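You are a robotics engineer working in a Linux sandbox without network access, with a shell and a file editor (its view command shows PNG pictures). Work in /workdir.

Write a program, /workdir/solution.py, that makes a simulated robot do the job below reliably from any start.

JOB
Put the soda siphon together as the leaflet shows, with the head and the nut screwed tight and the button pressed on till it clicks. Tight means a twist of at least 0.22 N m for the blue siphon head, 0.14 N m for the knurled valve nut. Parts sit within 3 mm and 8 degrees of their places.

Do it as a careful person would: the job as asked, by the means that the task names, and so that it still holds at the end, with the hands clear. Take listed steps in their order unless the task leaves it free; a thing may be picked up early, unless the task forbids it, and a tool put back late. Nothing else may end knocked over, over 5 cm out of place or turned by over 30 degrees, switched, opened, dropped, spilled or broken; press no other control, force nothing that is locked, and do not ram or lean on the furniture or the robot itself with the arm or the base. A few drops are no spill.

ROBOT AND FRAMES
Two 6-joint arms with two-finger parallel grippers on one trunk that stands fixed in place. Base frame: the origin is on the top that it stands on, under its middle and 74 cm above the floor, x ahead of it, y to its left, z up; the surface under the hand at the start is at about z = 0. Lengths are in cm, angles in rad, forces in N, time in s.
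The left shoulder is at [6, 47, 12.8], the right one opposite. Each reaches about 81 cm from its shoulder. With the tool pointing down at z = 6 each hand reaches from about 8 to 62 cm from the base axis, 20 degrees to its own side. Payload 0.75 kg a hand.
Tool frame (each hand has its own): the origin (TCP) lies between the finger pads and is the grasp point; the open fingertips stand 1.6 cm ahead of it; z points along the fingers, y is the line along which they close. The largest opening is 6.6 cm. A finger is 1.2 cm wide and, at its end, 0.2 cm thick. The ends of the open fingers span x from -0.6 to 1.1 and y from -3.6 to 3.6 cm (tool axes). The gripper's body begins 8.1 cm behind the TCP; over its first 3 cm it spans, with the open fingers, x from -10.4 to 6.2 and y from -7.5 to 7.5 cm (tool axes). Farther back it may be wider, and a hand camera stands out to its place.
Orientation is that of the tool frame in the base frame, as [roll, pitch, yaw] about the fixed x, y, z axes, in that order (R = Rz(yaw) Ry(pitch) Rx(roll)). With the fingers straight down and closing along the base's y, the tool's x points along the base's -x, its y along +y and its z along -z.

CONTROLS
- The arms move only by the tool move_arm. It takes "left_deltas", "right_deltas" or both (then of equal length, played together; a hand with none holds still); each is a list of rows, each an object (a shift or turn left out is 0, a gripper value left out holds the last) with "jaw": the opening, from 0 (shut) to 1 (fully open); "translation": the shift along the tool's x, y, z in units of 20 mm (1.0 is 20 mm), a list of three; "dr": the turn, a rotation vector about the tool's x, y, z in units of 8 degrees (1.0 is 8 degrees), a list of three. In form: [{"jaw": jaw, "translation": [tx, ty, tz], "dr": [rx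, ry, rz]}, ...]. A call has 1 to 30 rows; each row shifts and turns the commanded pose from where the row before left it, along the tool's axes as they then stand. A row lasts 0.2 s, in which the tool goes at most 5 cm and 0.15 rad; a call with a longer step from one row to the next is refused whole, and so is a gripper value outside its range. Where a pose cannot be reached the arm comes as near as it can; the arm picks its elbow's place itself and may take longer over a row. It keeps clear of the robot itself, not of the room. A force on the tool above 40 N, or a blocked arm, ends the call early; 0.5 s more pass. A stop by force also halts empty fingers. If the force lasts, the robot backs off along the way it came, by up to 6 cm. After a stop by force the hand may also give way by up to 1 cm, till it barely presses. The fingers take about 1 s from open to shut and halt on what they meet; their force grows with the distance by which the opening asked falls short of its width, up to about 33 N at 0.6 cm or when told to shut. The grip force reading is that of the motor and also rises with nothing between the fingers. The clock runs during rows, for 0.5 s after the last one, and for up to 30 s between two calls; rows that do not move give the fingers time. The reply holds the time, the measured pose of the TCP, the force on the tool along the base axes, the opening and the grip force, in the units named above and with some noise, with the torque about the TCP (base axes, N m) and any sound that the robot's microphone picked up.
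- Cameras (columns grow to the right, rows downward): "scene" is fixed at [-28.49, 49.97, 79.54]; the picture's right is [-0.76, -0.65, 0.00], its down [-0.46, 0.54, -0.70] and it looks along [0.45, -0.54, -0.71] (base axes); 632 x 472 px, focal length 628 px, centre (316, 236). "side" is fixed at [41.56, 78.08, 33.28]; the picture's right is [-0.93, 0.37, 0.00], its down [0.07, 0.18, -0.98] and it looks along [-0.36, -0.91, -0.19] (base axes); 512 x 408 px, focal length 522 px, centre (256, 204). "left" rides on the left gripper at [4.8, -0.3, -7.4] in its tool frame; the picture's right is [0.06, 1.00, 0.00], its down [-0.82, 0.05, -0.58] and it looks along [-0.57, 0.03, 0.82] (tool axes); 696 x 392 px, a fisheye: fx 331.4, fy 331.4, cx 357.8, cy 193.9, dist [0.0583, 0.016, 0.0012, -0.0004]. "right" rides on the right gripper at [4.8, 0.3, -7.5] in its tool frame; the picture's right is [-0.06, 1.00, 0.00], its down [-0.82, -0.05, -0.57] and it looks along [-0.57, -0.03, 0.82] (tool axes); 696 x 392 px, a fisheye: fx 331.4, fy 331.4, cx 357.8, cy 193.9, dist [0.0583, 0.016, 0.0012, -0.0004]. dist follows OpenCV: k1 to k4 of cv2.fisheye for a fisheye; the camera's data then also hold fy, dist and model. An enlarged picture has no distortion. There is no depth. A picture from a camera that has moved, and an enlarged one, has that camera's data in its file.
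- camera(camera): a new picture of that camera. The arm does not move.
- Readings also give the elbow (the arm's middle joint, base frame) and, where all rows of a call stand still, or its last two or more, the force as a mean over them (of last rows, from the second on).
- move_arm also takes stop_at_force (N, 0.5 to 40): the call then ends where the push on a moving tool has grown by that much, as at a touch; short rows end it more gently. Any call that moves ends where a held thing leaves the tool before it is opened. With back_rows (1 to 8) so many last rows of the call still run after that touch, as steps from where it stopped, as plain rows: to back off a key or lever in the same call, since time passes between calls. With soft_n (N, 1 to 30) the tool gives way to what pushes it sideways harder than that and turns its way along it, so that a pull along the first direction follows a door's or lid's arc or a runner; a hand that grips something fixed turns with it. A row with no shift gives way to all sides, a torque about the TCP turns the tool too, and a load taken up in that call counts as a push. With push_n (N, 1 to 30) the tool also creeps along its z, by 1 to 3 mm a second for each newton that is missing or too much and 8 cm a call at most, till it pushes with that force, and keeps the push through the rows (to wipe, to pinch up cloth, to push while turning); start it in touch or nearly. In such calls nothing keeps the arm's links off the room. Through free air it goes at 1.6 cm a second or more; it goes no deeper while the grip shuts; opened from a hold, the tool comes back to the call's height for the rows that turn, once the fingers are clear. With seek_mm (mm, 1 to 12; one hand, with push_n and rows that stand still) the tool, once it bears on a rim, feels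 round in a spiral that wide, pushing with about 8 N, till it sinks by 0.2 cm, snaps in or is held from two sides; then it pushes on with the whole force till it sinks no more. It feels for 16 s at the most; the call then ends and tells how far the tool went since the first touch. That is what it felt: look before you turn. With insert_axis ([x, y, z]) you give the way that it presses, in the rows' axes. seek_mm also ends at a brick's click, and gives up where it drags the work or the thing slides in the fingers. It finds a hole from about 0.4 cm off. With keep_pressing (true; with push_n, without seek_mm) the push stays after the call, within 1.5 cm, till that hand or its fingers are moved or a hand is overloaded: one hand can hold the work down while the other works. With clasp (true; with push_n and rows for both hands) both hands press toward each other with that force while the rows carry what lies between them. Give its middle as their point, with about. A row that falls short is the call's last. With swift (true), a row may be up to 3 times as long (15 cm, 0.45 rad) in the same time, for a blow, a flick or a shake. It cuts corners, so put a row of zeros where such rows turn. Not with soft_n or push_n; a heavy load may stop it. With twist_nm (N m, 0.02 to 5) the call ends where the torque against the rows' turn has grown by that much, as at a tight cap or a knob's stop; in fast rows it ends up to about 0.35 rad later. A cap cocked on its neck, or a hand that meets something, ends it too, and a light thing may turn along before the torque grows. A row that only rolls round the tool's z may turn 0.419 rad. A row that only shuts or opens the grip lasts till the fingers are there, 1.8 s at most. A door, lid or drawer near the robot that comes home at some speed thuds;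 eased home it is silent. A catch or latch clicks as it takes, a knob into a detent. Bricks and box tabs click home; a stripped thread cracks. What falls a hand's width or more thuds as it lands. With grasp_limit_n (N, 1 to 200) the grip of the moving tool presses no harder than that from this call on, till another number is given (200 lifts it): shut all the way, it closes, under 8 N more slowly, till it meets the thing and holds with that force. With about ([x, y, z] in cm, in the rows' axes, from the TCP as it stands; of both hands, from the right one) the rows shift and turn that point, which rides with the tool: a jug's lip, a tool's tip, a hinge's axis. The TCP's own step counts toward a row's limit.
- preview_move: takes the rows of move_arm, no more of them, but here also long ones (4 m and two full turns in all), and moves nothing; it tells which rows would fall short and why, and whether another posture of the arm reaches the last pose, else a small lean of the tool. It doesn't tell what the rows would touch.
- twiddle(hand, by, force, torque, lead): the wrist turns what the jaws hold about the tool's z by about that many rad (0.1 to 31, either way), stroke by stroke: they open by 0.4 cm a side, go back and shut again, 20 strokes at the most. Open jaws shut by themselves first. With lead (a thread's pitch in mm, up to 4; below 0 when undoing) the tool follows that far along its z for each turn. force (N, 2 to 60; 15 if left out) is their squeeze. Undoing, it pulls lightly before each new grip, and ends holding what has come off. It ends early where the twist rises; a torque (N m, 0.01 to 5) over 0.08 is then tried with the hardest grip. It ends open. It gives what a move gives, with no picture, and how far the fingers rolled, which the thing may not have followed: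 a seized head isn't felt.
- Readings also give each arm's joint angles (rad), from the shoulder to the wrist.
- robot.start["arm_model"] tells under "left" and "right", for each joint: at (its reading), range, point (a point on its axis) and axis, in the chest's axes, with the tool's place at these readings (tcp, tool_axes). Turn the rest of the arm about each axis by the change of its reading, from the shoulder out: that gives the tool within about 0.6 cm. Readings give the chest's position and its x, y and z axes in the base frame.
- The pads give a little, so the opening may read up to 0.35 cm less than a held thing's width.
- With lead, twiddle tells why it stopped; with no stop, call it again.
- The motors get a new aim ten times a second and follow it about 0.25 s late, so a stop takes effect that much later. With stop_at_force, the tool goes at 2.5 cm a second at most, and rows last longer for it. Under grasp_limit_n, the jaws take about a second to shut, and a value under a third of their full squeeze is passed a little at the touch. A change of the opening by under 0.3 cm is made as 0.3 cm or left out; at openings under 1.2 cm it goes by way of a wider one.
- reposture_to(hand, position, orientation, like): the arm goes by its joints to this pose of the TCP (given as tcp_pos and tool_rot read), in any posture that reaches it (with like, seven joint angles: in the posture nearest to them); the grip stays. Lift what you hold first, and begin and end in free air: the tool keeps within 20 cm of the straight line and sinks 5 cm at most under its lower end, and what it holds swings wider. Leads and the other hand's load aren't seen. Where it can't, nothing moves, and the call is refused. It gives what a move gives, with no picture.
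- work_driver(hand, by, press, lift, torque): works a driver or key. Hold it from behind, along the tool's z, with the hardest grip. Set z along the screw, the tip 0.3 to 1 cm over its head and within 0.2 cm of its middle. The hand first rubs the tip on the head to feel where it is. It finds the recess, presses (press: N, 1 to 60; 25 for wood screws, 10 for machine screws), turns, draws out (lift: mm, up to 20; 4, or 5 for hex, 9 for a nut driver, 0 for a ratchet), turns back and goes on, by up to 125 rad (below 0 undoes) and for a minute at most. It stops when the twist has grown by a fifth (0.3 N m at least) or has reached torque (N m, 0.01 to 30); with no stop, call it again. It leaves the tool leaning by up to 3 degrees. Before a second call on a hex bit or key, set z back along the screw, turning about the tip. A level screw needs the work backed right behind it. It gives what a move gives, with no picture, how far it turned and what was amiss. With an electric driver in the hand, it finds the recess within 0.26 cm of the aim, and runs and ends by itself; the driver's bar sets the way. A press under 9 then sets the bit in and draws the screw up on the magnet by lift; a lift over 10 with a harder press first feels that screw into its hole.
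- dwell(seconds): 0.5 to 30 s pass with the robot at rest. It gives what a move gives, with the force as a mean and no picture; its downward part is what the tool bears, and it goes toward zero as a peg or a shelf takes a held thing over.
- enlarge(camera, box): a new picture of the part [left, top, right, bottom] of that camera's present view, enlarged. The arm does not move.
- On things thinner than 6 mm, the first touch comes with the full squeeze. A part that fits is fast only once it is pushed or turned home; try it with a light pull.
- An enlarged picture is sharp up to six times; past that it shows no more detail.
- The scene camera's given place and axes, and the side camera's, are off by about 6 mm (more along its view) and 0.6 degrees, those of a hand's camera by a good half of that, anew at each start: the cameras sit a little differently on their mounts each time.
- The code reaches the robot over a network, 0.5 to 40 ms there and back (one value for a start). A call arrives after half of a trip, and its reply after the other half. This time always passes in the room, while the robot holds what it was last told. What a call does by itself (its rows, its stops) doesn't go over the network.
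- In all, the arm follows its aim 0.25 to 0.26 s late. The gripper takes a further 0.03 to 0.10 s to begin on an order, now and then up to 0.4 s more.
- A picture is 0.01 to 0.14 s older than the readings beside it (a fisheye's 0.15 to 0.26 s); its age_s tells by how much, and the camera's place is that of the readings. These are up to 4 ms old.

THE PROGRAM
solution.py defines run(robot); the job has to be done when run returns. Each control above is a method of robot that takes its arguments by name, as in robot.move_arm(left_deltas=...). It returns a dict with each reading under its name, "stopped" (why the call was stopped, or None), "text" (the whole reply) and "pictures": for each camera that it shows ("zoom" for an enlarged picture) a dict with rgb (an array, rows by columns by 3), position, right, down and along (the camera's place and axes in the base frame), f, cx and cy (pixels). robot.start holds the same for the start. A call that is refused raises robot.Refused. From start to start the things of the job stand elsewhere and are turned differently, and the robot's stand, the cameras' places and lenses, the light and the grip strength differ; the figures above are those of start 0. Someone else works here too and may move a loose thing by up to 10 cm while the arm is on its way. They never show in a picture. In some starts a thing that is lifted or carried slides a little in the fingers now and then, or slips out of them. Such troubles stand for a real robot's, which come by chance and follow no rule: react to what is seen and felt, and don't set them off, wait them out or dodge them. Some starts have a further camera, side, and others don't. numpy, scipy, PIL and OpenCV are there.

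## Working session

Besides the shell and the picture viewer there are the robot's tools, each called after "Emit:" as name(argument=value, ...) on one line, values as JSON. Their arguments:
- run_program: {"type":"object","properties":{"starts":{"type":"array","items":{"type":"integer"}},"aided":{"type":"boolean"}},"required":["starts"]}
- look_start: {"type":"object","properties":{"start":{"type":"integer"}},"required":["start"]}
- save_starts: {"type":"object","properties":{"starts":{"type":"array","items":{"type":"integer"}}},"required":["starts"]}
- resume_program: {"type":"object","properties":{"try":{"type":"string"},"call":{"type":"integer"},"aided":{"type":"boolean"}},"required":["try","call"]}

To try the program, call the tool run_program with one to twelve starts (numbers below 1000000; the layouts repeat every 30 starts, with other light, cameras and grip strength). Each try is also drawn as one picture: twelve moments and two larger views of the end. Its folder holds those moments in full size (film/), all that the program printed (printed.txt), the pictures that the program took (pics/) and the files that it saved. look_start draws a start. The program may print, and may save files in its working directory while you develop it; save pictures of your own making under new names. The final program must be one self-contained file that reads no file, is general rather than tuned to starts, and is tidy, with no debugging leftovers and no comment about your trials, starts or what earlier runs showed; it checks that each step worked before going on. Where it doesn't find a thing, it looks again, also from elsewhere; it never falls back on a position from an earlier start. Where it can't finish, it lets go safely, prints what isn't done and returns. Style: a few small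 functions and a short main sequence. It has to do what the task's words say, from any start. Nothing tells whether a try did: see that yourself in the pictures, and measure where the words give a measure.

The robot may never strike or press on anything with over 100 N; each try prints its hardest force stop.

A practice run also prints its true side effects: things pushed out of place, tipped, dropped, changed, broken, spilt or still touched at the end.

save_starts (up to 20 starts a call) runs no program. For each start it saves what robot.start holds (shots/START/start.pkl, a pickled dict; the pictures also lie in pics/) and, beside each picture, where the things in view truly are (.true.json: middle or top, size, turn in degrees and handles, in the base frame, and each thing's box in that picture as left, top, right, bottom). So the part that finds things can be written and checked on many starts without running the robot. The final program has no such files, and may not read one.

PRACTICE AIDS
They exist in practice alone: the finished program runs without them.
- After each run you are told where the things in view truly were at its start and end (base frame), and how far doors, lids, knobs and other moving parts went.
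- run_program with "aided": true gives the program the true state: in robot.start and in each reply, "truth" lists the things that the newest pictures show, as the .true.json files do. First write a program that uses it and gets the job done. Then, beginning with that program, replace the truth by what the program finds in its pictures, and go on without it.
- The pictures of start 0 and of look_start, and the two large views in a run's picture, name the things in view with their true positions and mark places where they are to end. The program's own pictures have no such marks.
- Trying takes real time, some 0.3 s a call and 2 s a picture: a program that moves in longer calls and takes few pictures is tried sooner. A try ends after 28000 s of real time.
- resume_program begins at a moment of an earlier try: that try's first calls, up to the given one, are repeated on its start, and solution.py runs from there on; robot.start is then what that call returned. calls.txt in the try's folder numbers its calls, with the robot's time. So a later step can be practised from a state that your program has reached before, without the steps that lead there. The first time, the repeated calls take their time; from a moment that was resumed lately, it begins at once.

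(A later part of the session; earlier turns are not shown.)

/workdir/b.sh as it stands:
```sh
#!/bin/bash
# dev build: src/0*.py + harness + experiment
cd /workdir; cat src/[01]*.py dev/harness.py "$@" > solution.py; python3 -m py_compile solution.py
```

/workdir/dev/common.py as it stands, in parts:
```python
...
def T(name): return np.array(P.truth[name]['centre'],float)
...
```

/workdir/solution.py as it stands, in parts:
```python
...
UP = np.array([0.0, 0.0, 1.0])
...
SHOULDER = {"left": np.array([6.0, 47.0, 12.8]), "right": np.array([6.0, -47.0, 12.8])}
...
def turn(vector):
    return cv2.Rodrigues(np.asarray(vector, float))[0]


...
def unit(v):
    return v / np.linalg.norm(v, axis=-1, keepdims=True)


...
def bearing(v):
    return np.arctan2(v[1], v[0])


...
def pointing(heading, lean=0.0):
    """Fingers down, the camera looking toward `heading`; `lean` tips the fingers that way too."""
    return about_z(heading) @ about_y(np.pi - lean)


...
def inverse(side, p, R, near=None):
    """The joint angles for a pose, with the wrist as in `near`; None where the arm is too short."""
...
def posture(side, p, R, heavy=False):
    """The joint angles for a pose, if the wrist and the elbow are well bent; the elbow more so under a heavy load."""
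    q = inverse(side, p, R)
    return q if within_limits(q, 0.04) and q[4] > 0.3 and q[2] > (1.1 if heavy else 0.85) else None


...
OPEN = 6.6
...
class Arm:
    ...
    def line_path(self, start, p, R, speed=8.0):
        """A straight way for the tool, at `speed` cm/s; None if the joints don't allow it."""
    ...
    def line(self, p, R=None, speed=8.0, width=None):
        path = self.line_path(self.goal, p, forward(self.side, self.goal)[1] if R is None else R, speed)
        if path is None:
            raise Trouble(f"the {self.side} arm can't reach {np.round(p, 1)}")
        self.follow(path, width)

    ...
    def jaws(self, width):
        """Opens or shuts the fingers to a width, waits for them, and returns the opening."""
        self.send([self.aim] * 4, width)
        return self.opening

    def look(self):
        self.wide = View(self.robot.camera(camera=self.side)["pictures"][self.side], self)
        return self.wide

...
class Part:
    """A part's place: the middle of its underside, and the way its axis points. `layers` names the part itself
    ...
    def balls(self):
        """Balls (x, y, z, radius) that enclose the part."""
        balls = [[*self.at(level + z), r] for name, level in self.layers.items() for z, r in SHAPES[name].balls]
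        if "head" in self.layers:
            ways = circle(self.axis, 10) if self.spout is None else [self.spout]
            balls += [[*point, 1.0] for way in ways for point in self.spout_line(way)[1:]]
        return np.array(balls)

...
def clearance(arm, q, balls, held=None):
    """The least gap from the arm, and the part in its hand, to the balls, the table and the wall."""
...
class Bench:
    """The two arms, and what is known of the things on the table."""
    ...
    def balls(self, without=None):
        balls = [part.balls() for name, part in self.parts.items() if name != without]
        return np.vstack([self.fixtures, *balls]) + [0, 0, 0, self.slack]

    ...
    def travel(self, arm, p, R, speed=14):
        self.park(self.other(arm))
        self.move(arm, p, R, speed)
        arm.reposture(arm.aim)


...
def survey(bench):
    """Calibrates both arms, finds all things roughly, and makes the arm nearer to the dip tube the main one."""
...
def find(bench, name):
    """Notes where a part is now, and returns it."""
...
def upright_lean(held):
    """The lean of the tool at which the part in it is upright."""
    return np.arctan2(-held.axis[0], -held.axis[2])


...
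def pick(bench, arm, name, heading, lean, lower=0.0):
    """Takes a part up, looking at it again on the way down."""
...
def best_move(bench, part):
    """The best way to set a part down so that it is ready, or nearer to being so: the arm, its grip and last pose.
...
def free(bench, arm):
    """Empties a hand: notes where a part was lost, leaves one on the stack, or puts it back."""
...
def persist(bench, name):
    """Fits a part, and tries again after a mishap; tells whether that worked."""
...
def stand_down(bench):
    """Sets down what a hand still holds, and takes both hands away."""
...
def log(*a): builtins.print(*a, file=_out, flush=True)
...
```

```bash
cd /workdir; for d in runs/040_*; do echo == $d; grep -vE "^\[[0-9]+\] press|CHECKPOINT" $d/out.txt | sed -n '5,$p' | cut -c1-200 | grep -vE "^find bottle" | head -40; done
```

```text
== runs/040_start104
pick bottle 71 left -1.08 0.3 [27.92  5.59 -0.02] [ 0.03 -0.01  0.02] 0.75 terr [-0.08 -0.11 -0.07] tilt 0
pick bottle 74 left -1.08 0.3 [27.93  5.6  -0.  ] [ 0.04 -0.01  0.03] 0.75 terr [-0.07 -0.1  -0.05] tilt 0
[75] at grip p [27.88  5.88 17.35] e [ 0.09  0.02 -0.03] er [-0.05 -0.31  0.28] lag [-4 -3 -2  9 -1 -3] F [2.3, -2.1, 6.4] M [0.33, 0.18, 0.02] o 6.6 0.1
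[76] gripped p [27.83  5.82 17.33] e [ 0.04 -0.04 -0.04] er [-0.31  0.12  0.11] lag [-1 -4 -1 -2 -1  5] F [-3.2, 3.4, 1.0] M [-0.31, -0.37, 0.04] o 3.47 33.2
[77] lifted p [27.88  5.62 20.24] e [ 0.09 -0.24 -0.13] er [ 0.05 -0.02 -0.05] lag [  2 -54 -16  -2  -5   3] F [0.0, -0.9, -13.8] M [-0.28, -0.22, -0.01] o 3.47 33.0
topple at [20.7  -3.27  0.  ] [-0.68  0.73 -0.  ] 7.127231952421006 35
before drop {'name': 'steel siphon bottle', 'centre': [13.0, 5.5, 9.4], 'size': [9.6, 9.4, 17.5], 'yaw': 155.0, 'tilt': 10, 'foot_top_z': [-0.3, 19.1]}
after drop {'name': 'steel siphon bottle', 'centre': [14.1, 4.1, 8.8], 'size': [9.6, 9.4, 17.5], 'yaw': 157.0, 'tilt': 0, 'foot_top_z': [0.0, 17.5]}
fallen [15.5   5.53  0.  ] 0.04734908331779668 [-0.16  0.99  0.  ]
found bottle [13.82  4.08  0.  ] [0. 0. 1.] 0.71 terr [-0.28 -0.02 -0.05] tilt 0
move bottle left (np.float64(-1.3904875703455812), 0) [ 6.5 16.5 17.2] [-1.55 30.5  17.2   0.    0.  ]
pick bottle 104 left -1.39 0 [14.    3.96 -0.08] [ 0.17 -0.12 -0.08] 0.72 terr [-0.1  -0.14 -0.13] tilt 0
pick bottle 107 left -1.39 0 [13.94  3.97 -0.11] [ 0.12 -0.11 -0.11] 0.76 terr [-0.16 -0.13 -0.16] tilt 0
[109] at grip p [13.91  3.96 17.  ] e [-0.03 -0.01 -0.09] er [-0.05 -0.07  0.06] lag [ 2 -4  1 -1 -2  1] F [0.6, -3.5, 6.6] M [0.34, 0.14, 0.0] o 6.6 0.1
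[110] gripped p [13.89  3.97 17.03] e [-0.05  0.   -0.06] er [-0.04 -0.37 -0.16] lag [ 0 -3  0  4 -1  2] F [1.6, 0.1, 7.0] M [-0.18, 0.33, -0.04] o 3.37 33.2
[111] lifted p [14.    3.87 19.99] e [ 0.06 -0.1  -0.1 ] er [-0.01 -0.04 -0.27] lag [ -3 -50 -20   4   6   2] F [-0.8, 0.3, -13.9] M [-0.39, -0.03, 0.0] o 3.26 32.3
[116] put p [ 6.51 16.56 17.08] e [ 0.01  0.06 -0.06] er [ 0.34 -0.15 -0.07] lag [  2 -29   2   0  -9   3] F [0.8, -12.8, 2.0] M [0.43, 0.09, -0.01] o 3.26 33.2
found bottle [ 6.58 16.52 -0.03] [0. 0. 1.] 0.83 terr [-0.22 -0.28 -0.08] tilt 0
RESULT True {'name': 'steel siphon bottle', 'centre': [6.8, 16.8, 8.8], 'size': [9.6, 9.4, 17.5], 'yaw': 152.0, 'tilt': 0, 'foot_top_z': [0.0, 17.5]}
wall 279 s cpu 28 s
== runs/040_start60
pick bottle 71 left -1.41 0 [12.59  5.31 -0.08] [ 0.03 -0.37  0.  ] 0.13 terr [-7.31 -0.19 -0.13] tilt 0
topple trouble the bottle is no longer where it was
fallen [25.36  3.28  0.  ] 0.07761983333454525 [0.78 0.63 0.  ]
found bottle [20.03  5.19  0.  ] [0. 0. 1.] 0.71 terr [ 0.13 -0.31 -0.05] tilt 0
pick bottle 80 left -1.25 0 [20.17  5.23 -0.09] [ 0.14  0.05 -0.1 ] 0.61 terr [ 0.27 -0.27 -0.14] tilt 0
pick bottle 83 left -1.25 0 [20.15  5.23 -0.13] [ 0.12  0.05 -0.13] 0.68 terr [ 0.25 -0.27 -0.18] tilt 0
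[87] at grip p [20.21  5.24 16.96] e [ 0.06  0.01 -0.11] er [-0.05  0.09  0.26] lag [ -3 -39 -17   1  -1   1] F [0.9, -3.4, -5.5] M [0.27, 0.17, -0.05] o 6.59 0.1
[88] gripped p [20.24  5.22 17.07] e [ 0.09 -0.01 -0.  ] er [-0.21  0.03  0.26] lag [ -3 -38 -15   1  -1   1] F [0.8, -3.1, -0.3] M [0.3, 0.15, -0.03] o 3.21 26.7
[89] lifted p [20.16  5.09 20.08] e [ 0.02 -0.15  0.01] er [-0.06 -0.22  0.03] lag [  1 -50 -17   0   5  -6] F [0.2, 1.7, -14.6] M [-0.39, 0.02, 0.02] o 3.21 26.7
topple at [8.56 8.86 0.  ] [ 0.96 -0.29 -0.  ] 6.01221724454824 50
before drop {'name': 'steel siphon bottle', 'centre': [20.2, 5.4, 9.3], 'size': [9.6, 9.4, 17.5], 'yaw': 139.0, 'tilt': 8, 'foot_top_z': [-0.2, 18.8]}
after drop {'name': 'steel siphon bottle', 'centre': [19.1, 5.6, 8.8], 'size': [9.6, 9.4, 17.5], 'yaw': 139.0, 'tilt': 0, 'foot_top_z': [0.0, 17.5]}
fallen [17.76  3.26  0.  ] 0.05137976778972845 [ 0.49 -0.87  0.  ]
fallen [19.76  4.86  0.  ] 0.049024702621902526 [ 0.86 -0.51  0.  ]
found bottle [19.06  5.46 -0.07] [0. 0. 1.] 0.76 terr [-0.04 -0.14 -0.12] tilt 0
move bottle left (np.float64(-1.266110844429552), 0) [14.  13.5 17.2] [-1.34 34.44 17.2   0.    0.  ]
pick bottle 120 left -1.27 0 [19.38  5.37 -0.16] [ 0.32 -0.09 -0.09] 0.72 terr [ 0.28 -0.23 -0.21] tilt 0
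pick bottle 123 left -1.27 0 [19.4   5.41 -0.17] [ 0.34 -0.05 -0.09] 0.72 terr [ 0.3  -0.19 -0.22] tilt 0
[126] at grip p [19.46  5.44 16.99] e [ 0.05  0.03 -0.05] er [0.2  0.06 0.04] lag [ -2  -7 -12  -2   0   5] F [-5.7, 16.8, -6.1] M [-0.36, -0.12, -0.06] o 6.59 0.1
[127] gripped p [19.49  5.43 17.02] e [ 0.08  0.02 -0.02] er [ 0.19 -0.07  0.32] lag [ -2  -7 -11   0   0  -1] F [-4.7, 14.0, -0.6] M [-0.34, -0.09, 0.02] o 3.27 27.0
[128] lifted p [19.42  5.32 19.77] e [ 0.01 -0.09 -0.26] er [ 0.2   0.06 -0.14] lag [ -4 -52 -23   3   7  -1] F [0.2, -2.1, -14.6] M [-0.39, -0.02, 0.04] o 3.27 27.4
[131] put p [14.01 13.41 17.96] e [ 0.01 -0.09  0.26] er [-0.3  -0.28 -0.18] lag [ 1 -6  0  1 -8 -3] F [0.4, -0.2, 3.2] M [0.38, 0.12, 0.03] o 3.27 27.1
found bottle [14.28 12.82 -0.06] [0. 0. 1.] 0.79 terr [ 0.18 -0.48 -0.11] tilt 0
move bottle left (np.float64(-1.3330591236826759), 0) [14.  13.5 17.2] [-1.34 34.44 17.2   0.    0.  ]
pick bottle 141 left -1.33 0 [14.28 12.86 -0.14] [-0.    0.05 -0.08] 0.75 terr [ 0.18 -0.44 -0.19] tilt 0
pick bottle 144 left -1.33 0 [14.32 12.87 -0.11] [ 0.04  0.05 -0.05] 0.76 terr [ 0.22 -0.43 -0.16] tilt 0
[148] at grip p [14.35 12.8  17.14] e [ 0.03 -0.07  0.04] er [-0.12 -0.06 -0.08] lag [  3 -32 -12   3  -4   4] F [1.1, -1.2, -6.7] M [0.35, -0.05, -0.04] o 6.56 0.0
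[149] gripped p [14.25 12.7  17.2 ] e [-0.07 -0.17  0.1 ] er [-0.46  0.09  0.03] lag [  2 -31 -11  -1   0   2] F [0.4, -1.3, -3.0] M [-0.16, -0.17, 0.0] o 3.21 26.9
[150] lifted p [14.34 12.72 20.  ] e [ 0.02 -0.15 -0.09] er [ 0.03 -0.19 -0.14] lag [  1 -43 -20   0   7   3] F [0.7, -1.2, -15.2] M [-0.4, 0.03, -0.02] o 3.21 27.2
[156] put p [14.04 13.58 17.21] e [0.04 0.08 0.3 ] er [-0.07  0.19  0.1 ] lag [  0   3   7  -1 -15  -1] F [-1.6, 0.8, 14.6] M [0.61, -0.12, 0.05] o 3.21 27.5
found bottle [13.93 13.73 -0.05] [0. 0. 1.] 0.78 terr [ 0.13 -0.47 -0.1 ] tilt 0
RESULT True {'name': 'steel siphon bottle', 'centre': [13.8, 14.2, 8.8], 'size': [9.6, 9.4, 17.5], 'yaw': 126.0, 'tilt': 0, 'foot_top_z': [0.0, 17.5]}
wall 343 s cpu 39 s
== runs/040_start67
pick bottle 71 left -1.33 0 [15.32  7.05 -0.02] [-0.45 -0.31  0.  ] 0.07 terr [ 1.22 -9.65 -0.07] tilt 0
topple trouble the bottle is no longer where it was
fallen [28.96 -6.64  0.  ] 0.00964760697547074 [ 1.   -0.02  0.  ]
fallen [27.36 -6.24  0.  ] 0.026777583032120036 [0.78 0.63 0.  ]
found bottle [14.4  16.65 -0.03] [0. 0. 1.] 0.74 terr [ 0.3  -0.05 -0.08] tilt 0
pick bottle 86 left -1.3 0 [14.44 16.54 -0.07] [ 0.04 -0.11 -0.03] 0.7 terr [ 0.34 -0.16 -0.12] tilt 0
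pick bottle 89 left -1.3 0 [14.44 16.57 -0.06] [ 0.04 -0.08 -0.03] 0.7 terr [ 0.34 -0.13 -0.11] tilt 0
[90] at grip p [14.41 16.55 17.07] e [-0.03 -0.02 -0.07] er [ 0.22 -0.18 -0.05] lag [ 0 -3  2  1 -6 -7] F [1.7, -1.2, 6.7] M [0.34, 0.1, 0.05] o 6.6 0.0
[91] gripped p [14.39 16.55 17.06] e [-0.05 -0.02 -0.08] er [ 0.09 -0.22 -0.56] lag [-1 -1  0  1 -3  1] F [-0.7, 1.2, 7.0] M [-0.23, 0.01, -0.08] o 3.2 29.4
[92] lifted p [14.52 16.46 20.14] e [ 0.08 -0.12 -0.  ] er [-0.14  0.06  0.13] lag [ -1 -37 -20   1   6   4] F [0.1, -0.8, -13.9] M [-0.32, -0.23, -0.07] o 3.2 28.6
topple at [ 8.01 17.61  0.  ] [ 0.95 -0.32 -0.  ] 8.540059669481504 4
before drop {'name': 'steel siphon bottle', 'centre': [19.7, 13.1, 9.0], 'size': [9.6, 9.4, 17.5], 'yaw': 48.0, 'tilt': 3, 'foot_top_z': [-0.1, 18.1]}
after drop {'name': 'steel siphon bottle', 'centre': [19.2, 13.0, 8.8], 'size': [9.6, 9.4, 17.5], 'yaw': 48.0, 'tilt': 0, 'foot_top_z': [0.0, 17.5]}
fallen [18.01 11.61  0.  ] 0.023162512627361444 [ 0.49 -0.87  0.  ]
fallen [20.01 12.41  0.  ] 0.024602696167269598 [ 0.86 -0.51  0.  ]
found bottle [19.57 12.93 -0.03] [0. 0. 1.] 0.83 terr [ 0.37 -0.07 -0.08] tilt 0
move bottle left (np.float64(-1.191867908518033), 0) [ 8.  18.  17.2] [-1.5  29.07 17.2   0.    0.  ]
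pick bottle 123 left -1.19 0 [19.61 12.91 -0.05] [ 0.04 -0.02 -0.03] 0.73 terr [ 0.41 -0.09 -0.1 ] tilt 0
pick bottle 126 left -1.19 0 [19.61 12.93  0.01] [ 0.05 -0.    0.04] 0.67 terr [ 0.41 -0.07 -0.04] tilt 0
[127] at grip p [19.63 12.99 17.22] e [0.01 0.06 0.01] er [ 0.03 -0.09  0.2 ] lag [-4  0 -1  5 -5 -7] F [-0.1, -2.6, 6.3] M [0.35, 0.07, 0.01] o 6.6 0.1
[128] gripped p [19.62 12.94 17.12] e [ 0.    0.01 -0.09] er [0.05 0.03 0.32] lag [-3 -3 -1  3 -4 -9] F [-2.5, 1.4, 6.4] M [-0.04, -0.13, 0.04] o 3.26 29.0
[129] lifted p [19.71 12.87 20.24] e [ 0.1  -0.06  0.03] er [0.04 0.05 0.19] lag [ -1 -43 -17   2   2  -5] F [-0.4, -1.9, -14.2] M [-0.25, -0.18, 0.01] o 3.26 29.6
[134] put p [ 7.97 18.07 17.03] e [-0.03  0.07 -0.04] er [ 0.23 -0.22 -0.09] lag [  0 -26   0   1  -8   0] F [1.9, -12.2, 3.7] M [0.43, 0.13, 0.01] o 3.2 29.3
found bottle [ 7.98 17.97 -0.06] [0. 0. 1.] 0.76 terr [ 0.38 -0.13 -0.11] tilt 0
RESULT True {'name': 'steel siphon bottle', 'centre': [7.6, 18.1, 8.8], 'size': [9.6, 9.4, 17.5], 'yaw': 26.0, 'tilt': 0, 'foot_top_z': [0.0, 17.5]}
wall 306 s cpu 37 s
== runs/040_start72
pick bottle 70 left -1.53 0 [ 7.31 14.69 -0.04] [-0.03  0.03 -0.04] 0.78 terr [ 0.21 -0.01 -0.09] tilt 0
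pick bottle 73 left -1.53 0 [ 7.31 14.69 -0.  ] [-0.03  0.03  0.01] 0.72 terr [ 0.21 -0.01 -0.05] tilt 0
[76] at grip p [ 7.34 14.65 17.25] e [ 0.03 -0.04  0.05] er [-0.01  0.1   0.52] lag [ -3 -26 -11   1   2  -4] F [0.0, 1.3, -7.8] M [-0.35, 0.08, 0.03] o 6.59 0.0
[77] gripped p [ 7.32 14.63 17.42] e [ 0.01 -0.06  0.22] er [-0.02  0.22  0.58] lag [ -2 -26  -6  -1  -4  -4] F [0.0, -0.3, -1.8] M [-0.32, -0.04, -0.02] o 3.46 32.4
[78] lifted p [ 7.27 14.58 20.02] e [-0.04 -0.11 -0.18] er [ 0.28  0.11 -0.25] lag [  3 -42 -21  -5   5   1] F [0.7, -3.4, -14.7] M [-0.33, 0.04, 0.06] o 3.46 32.8
topple at [20.86  4.57  0.  ] [-0.89  0.46 -0.  ] 5.7976037391826125 91
before drop {'name': 'steel siphon bottle', 'centre': [10.3, 9.5, 9.6], 'size': [9.6, 9.4, 17.5], 'yaw': -171.0, 'tilt': 14, 'foot_top_z': [-0.5, 19.7]}
after drop {'name': 'steel siphon bottle', 'centre': [11.0, 9.4, 8.8], 'size': [9.6, 9.4, 17.5], 'yaw': 180.0, 'tilt': 0, 'foot_top_z': [0.0, 17.5]}
fallen [34.46 11.77  0.  ] 0.03523522620603815 [ 0.93 -0.36  0.  ]
fallen [14.06 13.37  0.  ] 0.06447388344931501 [-0.86  0.51  0.  ]
found bottle [11.07  9.55  0.  ] [0. 0. 1.] 0.83 terr [ 0.07  0.15 -0.05] tilt 0
move bottle left (np.float64(-1.436252683744259), 0) [ 9.5 16.5 17.2] [-1.46 30.7  17.2   0.    0.  ]
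pick bottle 109 left -1.44 0 [11.17  9.37  0.01] [ 0.1  -0.18  0.01] 0.77 terr [ 0.17 -0.03 -0.04] tilt 0
pick bottle 112 left -1.44 0 [11.14  9.38  0.  ] [ 0.07 -0.18 -0.  ] 0.73 terr [ 0.14 -0.02 -0.05] tilt 0
[115] at grip p [11.13  9.34 17.13] e [-0.01 -0.04 -0.07] er [-0.    0.04 -0.05] lag [  3  -2 -17   2  11   4] F [-1.4, 8.7, -2.7] M [-0.33, -0.16, -0.02] o 6.59 0.1
[116] gripped p [11.11  9.32 17.12] e [-0.03 -0.06 -0.08] er [ 0.11  0.06 -0.05] lag [  2  -4 -15   2   9   3] F [-1.7, 8.6, -0.8] M [-0.4, -0.14, -0.02] o 3.44 32.9
[117] lifted p [10.96  9.2  20.05] e [-0.18 -0.18 -0.15] er [0.28 0.08 0.03] lag [ -1 -49 -17   2   2  -2] F [-0.2, -2.5, -14.0] M [-0.39, 0.02, 0.01] o 3.44 32.9
[122] put p [ 9.51 16.52 17.09] e [ 0.01  0.02 -0.04] er [ 0.19 -0.16  0.24] lag [ 2 -2  2  0 -7 -3] F [1.4, 0.4, 8.7] M [0.37, 0.31, 0.07] o 3.44 33.1
found bottle [ 9.61 16.59 -0.04] [0. 0. 1.] 0.79 terr [ 0.21 -0.01 -0.09] tilt 0
RESULT True {'name': 'steel siphon bottle', 'centre': [9.4, 16.6, 8.8], 'size': [9.6, 9.4, 17.5], 'yaw': 179.0, 'tilt': 0, 'foot_top_z': [0.0, 17.5]}
wall 283 s cpu 32 s
== runs/040_start74
pick bottle 71 left -1.09 0.3 [27.89  5.55  0.05] [0.   0.06 0.04] 0.77 terr [-0.11 -0.15  0.  ] tilt 0
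pick bottle 74 left -1.09 0.3 [27.9   5.56  0.04] [0.01 0.07 0.03] 0.78 terr [-0.1  -0.14 -0.01] tilt 0
[78] at grip p [27.64  5.84 17.38] e [-0.12  0.02 -0.03] er [ 0.09 -0.31 -0.2 ] lag [  0 -35  -2   3  -2   1] F [6.6, -13.5, 2.1] M [0.35, 0.1, 0.0] o 6.6 0.0
[79] gripped p [27.59  5.89 17.38] e [-0.17  0.07 -0.04] er [ 0.13 -0.16 -0.24] lag [  0 -34  -4   0  -4   2] F [7.3, -13.9, 2.7] M [0.36, 0.3, -0.03] o 3.45 29.9
[80] lifted p [27.99  5.62 20.41] e [ 0.23 -0.2  -0.  ] er [-0.46  0.11  0.26] lag [  1 -51 -18  -3   0   4] F [0.1, 0.0, -14.6] M [-0.24, -0.25, -0.02] o 3.45 30.2
topple at [20.7  -3.27  0.  ] [-0.68  0.73 -0.  ] 7.155268346718547 35
before drop {'name': 'steel siphon bottle', 'centre': [13.7, 5.6, 9.5], 'size': [9.6, 9.4, 17.5], 'yaw': 151.0, 'tilt': 12, 'foot_top_z': [-0.2, 19.2]}
after drop {'name': 'steel siphon bottle', 'centre': [12.8, 6.0, 8.8], 'size': [9.6, 9.4, 17.5], 'yaw': 153.0, 'tilt': 0, 'foot_top_z': [0.0, 17.5]}
fallen [15.1   7.13  0.  ] 0.046824716126008345 [-0.16  0.99  0.  ]
fallen [ 7.5  -5.27  0.  ] 0.01803584430164039 [-1.    0.02  0.  ]
found bottle [12.37  5.93  0.02] [0. 0. 1.] 0.76 terr [-0.43 -0.07 -0.03] tilt 0
move bottle left (np.float64(-1.4170096755539263), 0) [ 6.5 16.5 17.2] [-1.55 30.5  17.2   0.    0.  ]
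pick bottle 112 left -1.42 0 [12.69  5.77 -0.04] [ 0.32 -0.17 -0.06] 0.75 terr [-0.11 -0.23 -0.09] tilt 0
pick bottle 115 left -1.42 0 [12.65  5.76 -0.05] [ 0.28 -0.18 -0.07] 0.75 terr [-0.15 -0.24 -0.1 ] tilt 0
[119] at grip p [12.62  5.67 17.15] e [-0.03 -0.09  0.  ] er [-0.38  0.15  0.14] lag [ -2 -37  -2  -1   2   2] F [2.1, -17.9, 3.5] M [0.36, -0.03, -0.02] o 6.6 0.1
[120] gripped p [12.6   5.7  17.14] e [-0.05 -0.06 -0.01] er [-0.38  0.15  0.14] lag [ -2 -36  -4  -1   3   1] F [1.2, -16.6, 3.6] M [0.33, 0.02, 0.05] o 3.42 30.5
[121] lifted p [12.77  5.64 20.12] e [ 0.13 -0.12 -0.02] er [ 0.11 -0.26 -0.03] lag [ -3 -50 -15   2   2  -3] F [-1.6, 1.0, -13.9] M [-0.36, -0.05, 0.02] o 3.42 30.2
[127] put p [ 6.5  16.58 17.11] e [0.   0.08 0.32] er [-0.23 -0.12 -0.24] lag [  2 -19   5   5 -12   6] F [1.5, -8.9, 7.6] M [0.47, -0.19, 0.0] o 3.4 30.0
found bottle [ 6.68 16.85 -0.05] [0. 0. 1.] 0.81 terr [-0.22 -0.25 -0.1 ] tilt 0
RESULT True {'name': 'steel siphon bottle', 'centre': [6.9, 17.1, 8.8], 'size': [9.6, 9.4, 17.5], 'yaw': 145.0, 'tilt': 0, 'foot_top_z': [0.0, 17.5]}
wall 308 s cpu 31 s
== runs/040_start78
pick bottle 71 right 0.94 0 [ 15.58 -33.97  -0.04] [-0.02  0.01 -0.03] 0.76 terr [ 0.28  0.13 -0.09] tilt 0
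pick bottle 74 right 0.94 0 [ 15.6  -34.    -0.01] [-0.01 -0.03 -0.  ] 0.74 terr [ 0.3   0.1  -0.06] tilt 0
[75] at grip p [ 15.61 -34.07  17.21] e [ 0.01 -0.07  0.02] er [-0.01 -0.27 -0.01] lag [-5 10  0  1 -5 -6] F [-2.5, 0.4, 7.8] M [-0.28, 0.37, -0.06] o 6.6 0.1
[76] gripped p [ 15.62 -34.07  17.13] e [ 0.02 -0.07 -0.06] er [-0.01 -0.14 -0.01] lag [-2  8 -2 -1 -3 -3] F [-2.4, -0.9, 5.6] M [-0.22, -0.11, 0.0] o 3.23 25.5
[77] lifted p [ 15.69 -33.95  20.4 ] e [0.09 0.05 0.21] er [ 0.17 -0.18  0.04] lag [ -2 -19 -15   4   2  -1] F [2.9, 1.8, -12.5] M [0.36, -0.3, 0.02] o 3.23 24.9
topple at [ 13.14 -21.02   0.  ] [ 0.98 -0.21 -0.  ] 6.0321611050035395 3
[87] STOPPED stopped in row 4 (right hand): the force on the tool passed its limit at 44 N (the readings are from after the stop); the commanded pose is now the measured one
topple trouble the right arm was stopped: stopped in row 4 (right hand): the force on the tool passed its limit at 44 N (the readings are from after the stop); the commanded pose is now the measured o
Traceback (most recent call last):
  File "solution.py", line 1926, in run
    try: experiment(P)
         ~~~~~~~~~~^^^
  File "solution.py", line 1980, in experiment
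    ok=persist(b,'bottle'); b.main.look(); log('RESULT',ok,P.truth['bottle'])
  File "solution.py", line 1862, in persist
    install(bench, name)
    ~~~~~~~^^^^^^^^^^^^^
  File "solution.py", line 1812, in install
    bring(bench, name)
    ~~~~~^^^^^^^^^^^^^
  File "solution.py", line 1570, in bring
    part = find(bench, name)
  File "solution.py", line 1285, in find
    for point in search_points(bench, name):
                 ~~~~~~~~~~~~~^^^^^^^^^^^^^
  File "solution.py", line 1278, in search_points
    yield focus(bench.parts[name])[0]
                ~~~~~~~~~~~^^^^^^
KeyError: 'bottle'

wall 230 s cpu 31 s
```

```bash
cd /workdir; cat > dev/topple.py <<'E'
def topple(b,k):
    rng=np.random.default_rng(k)
    part=find(b,'bottle')
    arm,hold,pose=best_move(b,part)
    pick(b,arm,'bottle',*hold)
    low=b.balls(); low=low[low[:,2]<8]
    for _ in range(6000):
        c=np.array([rng.uniform(8,30),rng.uniform(-25,25),0]); R=pointing(bearing(c-SHOULDER[arm.side])+rng.uniform(-2.4,2.4),upright_lean(arm.held))
        d=unit(R[:,1]*[1,1,0])*rng.choice([-1,1]); p=c-R@arm.held.p
        pivot=c+4.8*d; arc=[(pivot+turn(np.cross(UP,d)*a)@(p-pivot)+.3*UP,turn(np.cross(UP,d)*a)@R) for a in np.linspace(0,.95,8)]
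        arc.append((arc[-1][0]-5*arc[-1][1][:,2],arc[-1][1]))
        room=min(np.min(np.linalg.norm(low[:,:2]-(c+s*d)[:2],axis=1)-low[:,3]) for s in (0,5,10,15,20))
        if room<5.5-_/1500 or clearance(arm,posture(arm.side,p+3*UP,R,True),b.balls())<1: continue
        q=inverse(arm.side,p,R); ok=True
        for pose in arc:
            path=arm.line_path(q,*pose)
            if path is None or clearance(arm,path[-1],b.balls())<1: ok=False; break
            q=path[-1]
        if ok and q[4]>0.2: break
    log('topple at',c,d,room,_)
    b.travel(arm,p+3*UP,R,speed=10); arm.line(p+.3*UP,speed=4); arm.load=0
    b.parts['bottle']=Part('bottle',c+6*d); arm.held=None
    for pose in arc[1:-1]: arm.line(*pose,speed=8)
    arm.look(); log('before drop',P.truth['bottle'])
    arm.jaws(OPEN); arm.line(*arc[-1]); arm.line(p+10*UP,R); P.dwell(seconds=5); arm.look(); log('after drop',P.truth['bottle'])
def experiment(robot):
    b=Bench(robot); survey(b); find(b,'head')
    k=int(abs(T('bottle')[0])*10)
    for _ in range(3):
        try: topple(b,k); break
        except Trouble as e:
            log('topple trouble',e)
            for a in b.arms: free(b,a)
            if 'no longer' not in str(e): break
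    ok=persist(b,'bottle'); b.main.look(); log('RESULT',ok,P.truth['bottle'])
    stand_down(b)
E
./b.sh dev/common.py dev/topple.py; python3 -c "import ast;ast.parse(open('solution.py').read())"
```

```text
(no output)
```

Emit:
run_program(starts=[72,78], aided=true)

```text
start 72: the program ran to its end; ended at 234 s after 132 calls; force stops 0; side effects: none; picture: runs/041_start72/film.png
truly, at the start (base frame, cm): steel siphon bottle middle [7.1, 14.7, 8.8], turned 134.0 degrees; dip tube middle [21.0, 32.2, 9.2], turned -90.0 degrees; red neck seal middle [2.3, 26.9, 0.5], turned 6.0 degrees; brass valve pin middle [21.0, 25.8, 6.4], turned -90.0 degrees; blue siphon head middle [24.9, 14.4, 1.6], turned 96.0 degrees; knurled valve nut middle [14.7, -14.6, 0.9], turned -165.0 degrees; red thumb button middle [18.4, -8.3, 0.8], turned -20.0 degrees
truly, at the end (base frame, cm): steel siphon bottle middle [9.2, 17.9, 8.8], turned 29.0 degrees; dip tube middle [21.0, 32.2, 9.2], turned -90.0 degrees; red neck seal middle [2.3, 26.9, 0.5], turned 6.0 degrees; brass valve pin middle [21.0, 25.8, 6.4], turned -90.0 degrees; blue siphon head middle [24.9, 14.4, 1.6], turned 96.0 degrees; knurled valve nut middle [14.7, -14.6, 0.9], turned -165.0 degrees; red thumb button middle [18.4, -8.3, 0.8], turned -20.0 degrees

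start 78: the program ran to its end; ended at 236 s after 130 calls; force stops 0; side effects: none; picture: runs/041_start78/film.png
truly, at the start (base frame, cm): steel siphon bottle middle [15.3, -34.1, 8.8], turned -105.0 degrees; dip tube middle [4.0, -27.2, 9.2], turned 90.0 degrees; red neck seal middle [10.4, 6.4, 0.5], turned -7.0 degrees; brass valve pin middle [4.0, -20.8, 6.4], turned 90.0 degrees; blue siphon head middle [22.3, 23.2, 1.6], turned 24.0 degrees; knurled valve nut middle [24.5, -8.5, 0.9], turned 59.0 degrees; red thumb button middle [12.1, 27.0, 0.8], turned -118.0 degrees
truly, at the end (base frame, cm): steel siphon bottle middle [25.6, -26.9, 8.8], turned 156.0 degrees; dip tube middle [4.0, -27.2, 9.2], turned 90.0 degrees; red neck seal middle [10.4, 6.4, 0.5], turned -7.0 degrees; brass valve pin middle [4.0, -20.8, 6.4], turned 90.0 degrees; blue siphon head middle [22.3, 23.2, 1.6], turned 24.0 degrees; knurled valve nut middle [24.5, -8.5, 0.9], turned 59.0 degrees; red thumb button middle [12.1, 27.0, 0.8], turned -118.0 degrees
```

```bash
cd /workdir; for d in runs/041_*; do echo == $d; grep -vE "^\[[0-9]+\] press|CHECKPOINT" $d/out.txt | sed -n '/^topple at/,$p' | cut -c1-200 | grep -vE "^find bottle" | head -50; done
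```

```text
== runs/041_start72
topple at [13.21  5.92  0.  ] [-0.1   0.99 -0.  ] 6.660288651877192 510
before drop {'name': 'steel siphon bottle', 'centre': [12.2, 15.0, 9.0], 'size': [9.6, 9.4, 17.5], 'yaw': 33.0, 'tilt': 53, 'foot_top_z': [-1.6, 19.6]}
after drop {'name': 'steel siphon bottle', 'centre': [11.7, 18.4, 4.6], 'size': [9.6, 9.4, 17.5], 'yaw': 5.0, 'tilt': 91, 'foot_top_z': [-2.1, 11.3]}
fallen [2.59 6.69 0.  ] 0.08364842246928339 [-0.78 -0.63  0.  ]
fallen [11.39 18.29  0.  ] 0.07609644066342594 [0.02 1.   0.  ]
found bottle [12.76 10.31  4.65] [-0.11  0.99  0.01] 0.62 terr [0.1  0.61 0.12] tilt 91
move bottle left (np.float64(4.821695024952319), 0) [ 9.5 16.5 17.7] [-1.46 30.7  17.7   0.    0.  ]
pick bottle 109 left 4.82 0 [12.59  9.82  4.62] [-0.17 -0.49 -0.04] 0.83 terr [ 0.04  0.13 -0.02] tilt 91
pick bottle 112 left 4.82 0 [12.58  9.79  4.67] [-0.18 -0.51  0.01] 0.81 terr [ 0.03  0.1  -0.02] tilt 91
[113] at grip p [11.02 25.89  5.48] e [ 0.02 -0.03 -0.02] er [-0.33 -0.08 -0.2 ] lag [ 4  5 -2 -3  1  8] F [0.5, 0.4, 7.6] M [0.36, 0.1, 0.05] o 6.55 0.1
[114] gripped p [11.02 25.94  5.4 ] e [ 0.02  0.02 -0.1 ] er [-0.22 -0.06 -0.2 ] lag [ 4  4 -3 -3  3  8] F [-2.3, 3.2, 5.3] M [-0.08, -0.04, 0.01] o 3.44 10.3
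[116] lifted p [11.09 25.8  20.79] e [ 0.09 -0.12  0.29] er [-0.02 -0.21  0.08] lag [  3 -28 -11   1  -3   1] F [0.9, -2.3, -12.1] M [-0.31, -0.03, -0.02] o 3.21 32.3
[121] put p [ 9.48 16.46 18.24] e [-0.02 -0.04  0.31] er [-0.38 -0.02  0.04] lag [ 3  5  7 -3 -9  2] F [0.2, -4.9, 21.1] M [0.6, -0.04, -0.03] o 3.21 32.6
fallen [12.68 17.14  0.  ] 0.0763139510888573 [-1.    0.02  0.  ]
found bottle [ 9.38 18.03 -0.01] [0. 0. 1.] 0.76 terr [ 0.18  0.13 -0.06] tilt 0
RESULT True {'name': 'steel siphon bottle', 'centre': [9.2, 17.9, 8.8], 'size': [9.6, 9.4, 17.5], 'yaw': 29.0, 'tilt': 0, 'foot_top_z': [0.0, 17.5]}
wall 269 s cpu 31 s
== runs/041_start78
topple at [ 29.55 -21.93   0.  ] [ 0.11 -0.99 -0.  ] 12.734587455485343 22
before drop {'name': 'steel siphon bottle', 'centre': [30.1, -31.1, 8.9], 'size': [9.6, 9.4, 17.5], 'yaw': -160.0, 'tilt': 54, 'foot_top_z': [-1.2, 19.0]}
after drop {'name': 'steel siphon bottle', 'centre': [29.6, -33.7, 4.6], 'size': [9.6, 9.4, 17.5], 'yaw': -169.0, 'tilt': 91, 'foot_top_z': [-2.1, 11.3]}
fallen [ 29.81 -34.3    0.  ] 0.191895943839588 [ 0.33 -0.95  0.  ]
found bottle [ 28.14 -24.84   4.58] [ 0.21 -0.98  0.01] 0.79 terr [0.35 0.3  0.05] tilt 91
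move bottle right (np.float64(1.7792680567931682), 0) [ 27.5 -25.5  17.7] [ 0.79 30.41 17.7   0.    0.  ]
pick bottle 110 right 1.78 0 [ 28.08 -24.97   4.61] [-0.06 -0.13  0.03] 0.85 terr [ 0.33  0.18 -0.02] tilt 91
pick bottle 113 right 1.78 0 [ 28.08 -24.94   4.69] [-0.06 -0.1   0.11] 0.83 terr [ 0.33  0.21 -0.01] tilt 91
[114] at grip p [ 31.5  -40.77   5.43] e [ 0.    0.   -0.08] er [-0.26  0.    0.23] lag [ 0 -1  1  2 -3  1] F [1.7, -1.3, 6.4] M [-0.03, 0.44, 0.01] o 6.6 0.1
[115] gripped p [ 31.43 -40.73   5.32] e [-0.07  0.04 -0.19] er [-0.12  0.11  0.17] lag [ 0 -3 -2 -1  0  2] F [-5.4, -0.3, 2.0] M [0.05, -0.47, 0.02] o 3.4 12.6
[117] lifted p [ 31.67 -40.77  20.56] e [0.17 0.   0.05] er [ 0.39 -0.14 -0.55] lag [  3 -31 -19  -3   8   0] F [1.9, 0.9, -12.5] M [0.04, -0.37, -0.03] o 3.2 25.2
[120] put p [ 27.62 -25.43  18.83] e [0.12 0.07 0.63] er [ 0.78 -0.82 -0.22] lag [-3  6  4  3 -7  0] F [3.1, 3.9, 20.2] M [-0.47, 0.41, 0.01] o 3.23 25.0
fallen [ 13.87 -39.19   0.  ] 0.0 [-0.86  0.51  0.  ]
found bottle [ 25.9  -26.7   -0.02] [0. 0. 1.] 0.76 terr [ 0.3   0.2  -0.07] tilt 0
RESULT True {'name': 'steel siphon bottle', 'centre': [25.6, -26.9, 8.8], 'size': [9.6, 9.4, 17.5], 'yaw': 156.0, 'tilt': 0, 'foot_top_z': [0.0, 17.5]}
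wall 270 s cpu 35 s
```

Emit:
run_program(starts=[60,67,74,62,85,89,63,70], aided=true)

```text
start 60: the program ran to its end; ended at 270 s after 150 calls; force stops 0; side effects: none; picture: runs/042_start60/film.png
truly, at the start (base frame, cm): steel siphon bottle middle [12.4, 6.1, 8.8], turned -92.0 degrees; dip tube middle [21.0, 32.2, 9.2], turned -90.0 degrees; red neck seal middle [7.1, 22.2, 0.5], turned -30.0 degrees; brass valve pin middle [21.0, 25.8, 6.4], turned -90.0 degrees; blue siphon head middle [19.4, -5.2, 1.6], turned 176.0 degrees; knurled valve nut middle [5.4, -13.4, 0.9], turned 58.0 degrees; red thumb button middle [19.3, -25.5, 0.8], turned 66.0 degrees; leaflet middle [42.5, 9.4, 13.3], turned -88.0 degrees
truly, at the end (base frame, cm): steel siphon bottle middle [13.5, 15.8, 8.8], turned 168.0 degrees; dip tube middle [21.0, 32.2, 9.2], turned -90.0 degrees; red neck seal middle [7.1, 22.2, 0.5], turned -30.0 degrees; brass valve pin middle [21.0, 25.8, 6.4], turned -90.0 degrees; blue siphon head middle [19.4, -5.2, 1.6], turned 176.0 degrees; knurled valve nut middle [5.4, -13.4, 0.9], turned 58.0 degrees; red thumb button middle [19.3, -25.5, 0.8], turned 66.0 degrees; leaflet middle [42.5, 9.4, 13.3], turned -88.0 degrees

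start 67: the program ran to its end; ended at 246 s after 137 calls; force stops 0; side effects: none; picture: runs/042_start67/film.png
truly, at the start (base frame, cm): steel siphon bottle middle [15.4, 7.6, 8.8], turned -5.0 degrees; dip tube middle [21.0, 32.2, 9.2], turned -90.0 degrees; red neck seal middle [37.7, 24.3, 0.5], turned 114.0 degrees; brass valve pin middle [21.0, 25.8, 6.4], turned -90.0 degrees; blue siphon head middle [25.9, -15.0, 1.6], turned 93.0 degrees; knurled valve nut middle [3.0, -12.9, 0.9], turned 53.0 degrees; red thumb button middle [21.1, -30.7, 0.8], turned -64.0 degrees; leaflet middle [45.1, -1.9, 13.3], turned -86.0 degrees
truly, at the end (base frame, cm): steel siphon bottle middle [6.4, 17.7, 8.8], turned -109.0 degrees; dip tube middle [21.0, 32.2, 9.2], turned -90.0 degrees; red neck seal middle [37.7, 24.3, 0.5], turned 114.0 degrees; brass valve pin middle [21.0, 25.8, 6.4], turned -90.0 degrees; blue siphon head middle [25.9, -15.0, 1.6], turned 93.0 degrees; knurled valve nut middle [3.0, -12.9, 0.9], turned 53.0 degrees; red thumb button middle [21.1, -30.7, 0.8], turned -64.0 degrees; leaflet middle [45.1, -1.9, 13.3], turned -86.0 degrees

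start 74: the program ran to its end; ended at 266 s after 144 calls; force stops 0; side effects: none; picture: runs/042_start74/film.png
truly, at the start (base frame, cm): steel siphon bottle middle [28.0, 5.7, 8.8], turned 123.0 degrees; dip tube middle [21.0, 22.2, 9.2], turned -90.0 degrees; red neck seal middle [12.9, 31.1, 0.5], turned 114.0 degrees; brass valve pin middle [21.0, 15.8, 6.4], turned -90.0 degrees; blue siphon head middle [17.6, -15.2, 1.6], turned -62.0 degrees; knurled valve nut middle [17.6, -24.9, 0.9], turned -122.0 degrees; red thumb button middle [-0.2, -17.6, 0.8], turned 145.0 degrees; leaflet middle [48.7, -13.3, 13.3], turned -88.0 degrees
truly, at the end (base frame, cm): steel siphon bottle middle [6.8, 18.3, 8.8], turned 23.0 degrees; dip tube middle [21.0, 22.2, 9.2], turned -90.0 degrees; red neck seal middle [12.9, 31.1, 0.5], turned 114.0 degrees; brass valve pin middle [21.0, 15.8, 6.4], turned -90.0 degrees; blue siphon head middle [17.6, -15.2, 1.6], turned -62.0 degrees; knurled valve nut middle [17.6, -24.9, 0.9], turned -122.0 degrees; red thumb button middle [-0.2, -17.6, 0.8], turned 145.0 degrees; leaflet middle [48.7, -13.3, 13.3], turned -88.0 degrees
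the left arm was stopped: stopped in row 21 (left hand): the held thing left the tool; the commanded pose is now the measured one

start 62: the program ran to its end; ended at 1359 s after 832 calls; force stops 0; side effects: sif bottle on the floor; picture: runs/042_start62/film.png
truly, at the start (base frame, cm): steel siphon bottle middle [13.7, -2.3, 8.8], turned -41.0 degrees; dip tube middle [4.0, -27.2, 9.2], turned 90.0 degrees; red neck seal middle [3.2, -7.7, 0.5], turned -156.0 degrees; brass valve pin middle [4.0, -20.8, 6.4], turned 90.0 degrees; blue siphon head middle [20.0, 10.2, 1.6], turned 9.0 degrees; knurled valve nut middle [19.3, 20.6, 0.9], turned 25.0 degrees; red thumb button middle [26.8, 20.7, 0.8], turned -82.0 degrees
truly, at the end (base frame, cm): steel siphon bottle middle [16.6, -14.1, -69.4], turned 5.0 degrees; dip tube middle [4.0, -27.2, 9.2], turned 90.0 degrees; red neck seal middle [3.2, -7.7, 0.5], turned -156.0 degrees; brass valve pin middle [4.0, -20.8, 6.4], turned 90.0 degrees; blue siphon head middle [20.0, 10.2, 1.6], turned 9.0 degrees; knurled valve nut middle [19.3, 20.6, 0.9], turned 25.0 degrees; red thumb button middle [26.8, 20.7, 0.8], turned -82.0 degrees
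the bottle is not to be found
the bottle is not to be found
the bottle is not to be found
the bottle is not to be found
the bottle is not to be found
the bottle is not to be found
the bottle is not to be found
the bottle is not to be found

start 85: the program ran to its end; ended at 247 s after 124 calls; force stops 0; side effects: none; picture: runs/042_start85/film.png
truly, at the start (base frame, cm): steel siphon bottle middle [29.3, 31.5, 8.8], turned -5.0 degrees; dip tube middle [21.0, 32.2, 9.2], turned -90.0 degrees; red neck seal middle [5.8, 30.8, 0.5], turned -61.0 degrees; brass valve pin middle [21.0, 25.8, 6.4], turned -90.0 degrees; blue siphon head middle [22.2, 7.0, 1.6], turned -113.0 degrees; knurled valve nut middle [7.7, 8.5, 0.9], turned -4.0 degrees; red thumb button middle [11.1, -2.2, 0.8], turned 62.0 degrees
truly, at the end (base frame, cm): steel siphon bottle middle [2.5, 17.7, 8.8], turned 12.0 degrees; dip tube middle [21.0, 32.2, 9.2], turned -90.0 degrees; red neck seal middle [5.8, 30.8, 0.5], turned -61.0 degrees; brass valve pin middle [21.0, 25.8, 6.4], turned -90.0 degrees; blue siphon head middle [22.2, 7.0, 1.6], turned -113.0 degrees; knurled valve nut middle [7.7, 8.5, 0.9], turned -4.0 degrees; red thumb button middle [11.1, -2.2, 0.8], turned 62.0 degrees

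start 89: the program ran to its end; ended at 263 s after 145 calls; force stops 1, the hardest at 40 N; side effects: sif bottle is still touched; picture: runs/042_start89/film.png
truly, at the start (base frame, cm): steel siphon bottle middle [10.2, -11.6, 8.8], turned 164.0 degrees; dip tube middle [16.0, 22.2, 9.2], turned -90.0 degrees; red neck seal middle [11.5, -1.7, 0.5], turned -146.0 degrees; brass valve pin middle [16.0, 15.8, 6.4], turned -90.0 degrees; blue siphon head middle [16.1, -29.5, 1.6], turned 175.0 degrees; knurled valve nut middle [-5.1, -24.1, 0.9], turned 78.0 degrees; red thumb button middle [24.0, -13.4, 0.8], turned -89.0 degrees; leaflet middle [40.4, -3.3, 13.3], turned -88.0 degrees
truly, at the end (base frame, cm): steel siphon bottle middle [4.8, 11.6, 20.7], turned -112.0 degrees; dip tube middle [16.0, 22.2, 9.2], turned -90.0 degrees; red neck seal middle [11.5, -1.7, 0.5], turned -146.0 degrees; brass valve pin middle [16.0, 15.8, 6.4], turned -90.0 degrees; blue siphon head middle [16.1, -29.5, 1.6], turned 175.0 degrees; knurled valve nut middle [-5.1, -24.1, 0.9], turned 78.0 degrees; red thumb button middle [24.0, -13.4, 0.8], turned -89.0 degrees; leaflet middle [40.4, -3.3, 13.3], turned -88.0 degrees
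the right arm was stopped: stopped in row 4 (right hand): the held thing left the tool; the commanded pose is now the measured one
the right arm was stopped: stopped in row 1 (right hand): the held thing left the tool; the commanded pose is now the measured one
the right arm was stopped: stopped in row 3 (right hand): the force on the tool passed its limit at 40 N (the readings are from after the stop); the commanded pose is now the measured one
the right arm has no clear way to [ -4.3 -14.   32.6]
the right arm has no clear way to [ -4.3 -14.   32.6]
the right arm has no clear way to [ -4.3 -14.   32.6]
the right arm has no clear way to [ -4.3 -14.   32.6]
the right arm has no clear way to [ -4.3 -14.   32.6]
the right arm has no clear way to [ -4.3 -14.   32.6]

start 63: the program ran to its end; ended at 249 s after 140 calls; force stops 0; side effects: none; picture: runs/042_start63/film.png
truly, at the start (base frame, cm): steel siphon bottle middle [28.8, -1.1, 8.8], turned 11.0 degrees; dip tube middle [21.0, 22.2, 9.2], turned -90.0 degrees; red neck seal middle [15.3, -1.7, 0.5], turned -81.0 degrees; brass valve pin middle [21.0, 15.8, 6.4], turned -90.0 degrees; blue siphon head middle [1.1, -15.7, 1.6], turned -147.0 degrees; knurled valve nut middle [23.5, -37.7, 0.9], turned 35.0 degrees; red thumb button middle [17.2, -32.4, 0.8], turned -147.0 degrees; leaflet middle [48.2, -5.9, 13.3], turned -83.0 degrees
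truly, at the end (base frame, cm): steel siphon bottle middle [5.6, 17.7, 8.8], turned -114.0 degrees; dip tube middle [21.0, 22.2, 9.2], turned -90.0 degrees; red neck seal middle [15.3, -1.7, 0.5], turned -81.0 degrees; brass valve pin middle [21.0, 15.8, 6.4], turned -90.0 degrees; blue siphon head middle [1.1, -15.7, 1.6], turned -147.0 degrees; knurled valve nut middle [23.5, -37.7, 0.9], turned 35.0 degrees; red thumb button middle [17.2, -32.4, 0.8], turned -147.0 degrees; leaflet middle [48.2, -5.9, 13.3], turned -83.0 degrees

start 70: the program ran to its end; ended at 253 s after 134 calls; force stops 1, the hardest at 40 N; side effects: none; picture: runs/042_start70/film.png
truly, at the start (base frame, cm): steel siphon bottle middle [10.3, -12.1, 8.8], turned 137.0 degrees; dip tube middle [21.0, 22.2, 9.2], turned -90.0 degrees; red neck seal middle [10.7, 18.5, 0.5], turned 39.0 degrees; brass valve pin middle [21.0, 15.8, 6.4], turned -90.0 degrees; blue siphon head middle [15.9, -30.5, 1.6], turned -61.0 degrees; knurled valve nut middle [24.0, 0.0, 0.9], turned -95.0 degrees; red thumb button middle [28.0, -14.2, 0.8], turned 72.0 degrees
truly, at the end (base frame, cm): steel siphon bottle middle [31.3, 41.0, 8.8], turned -175.0 degrees; dip tube middle [21.0, 22.2, 9.2], turned -90.0 degrees; red neck seal middle [10.7, 18.5, 0.5], turned 39.0 degrees; brass valve pin middle [21.0, 15.8, 6.4], turned -90.0 degrees; blue siphon head middle [15.9, -30.5, 1.6], turned -61.0 degrees; knurled valve nut middle [24.0, 0.0, 0.9], turned -95.0 degrees; red thumb button middle [28.0, -14.2, 0.8], turned 72.0 degrees; leaflet middle [44.2, 5.3, 13.3], turned -89.0 degrees
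the bottle is no longer where it was
```

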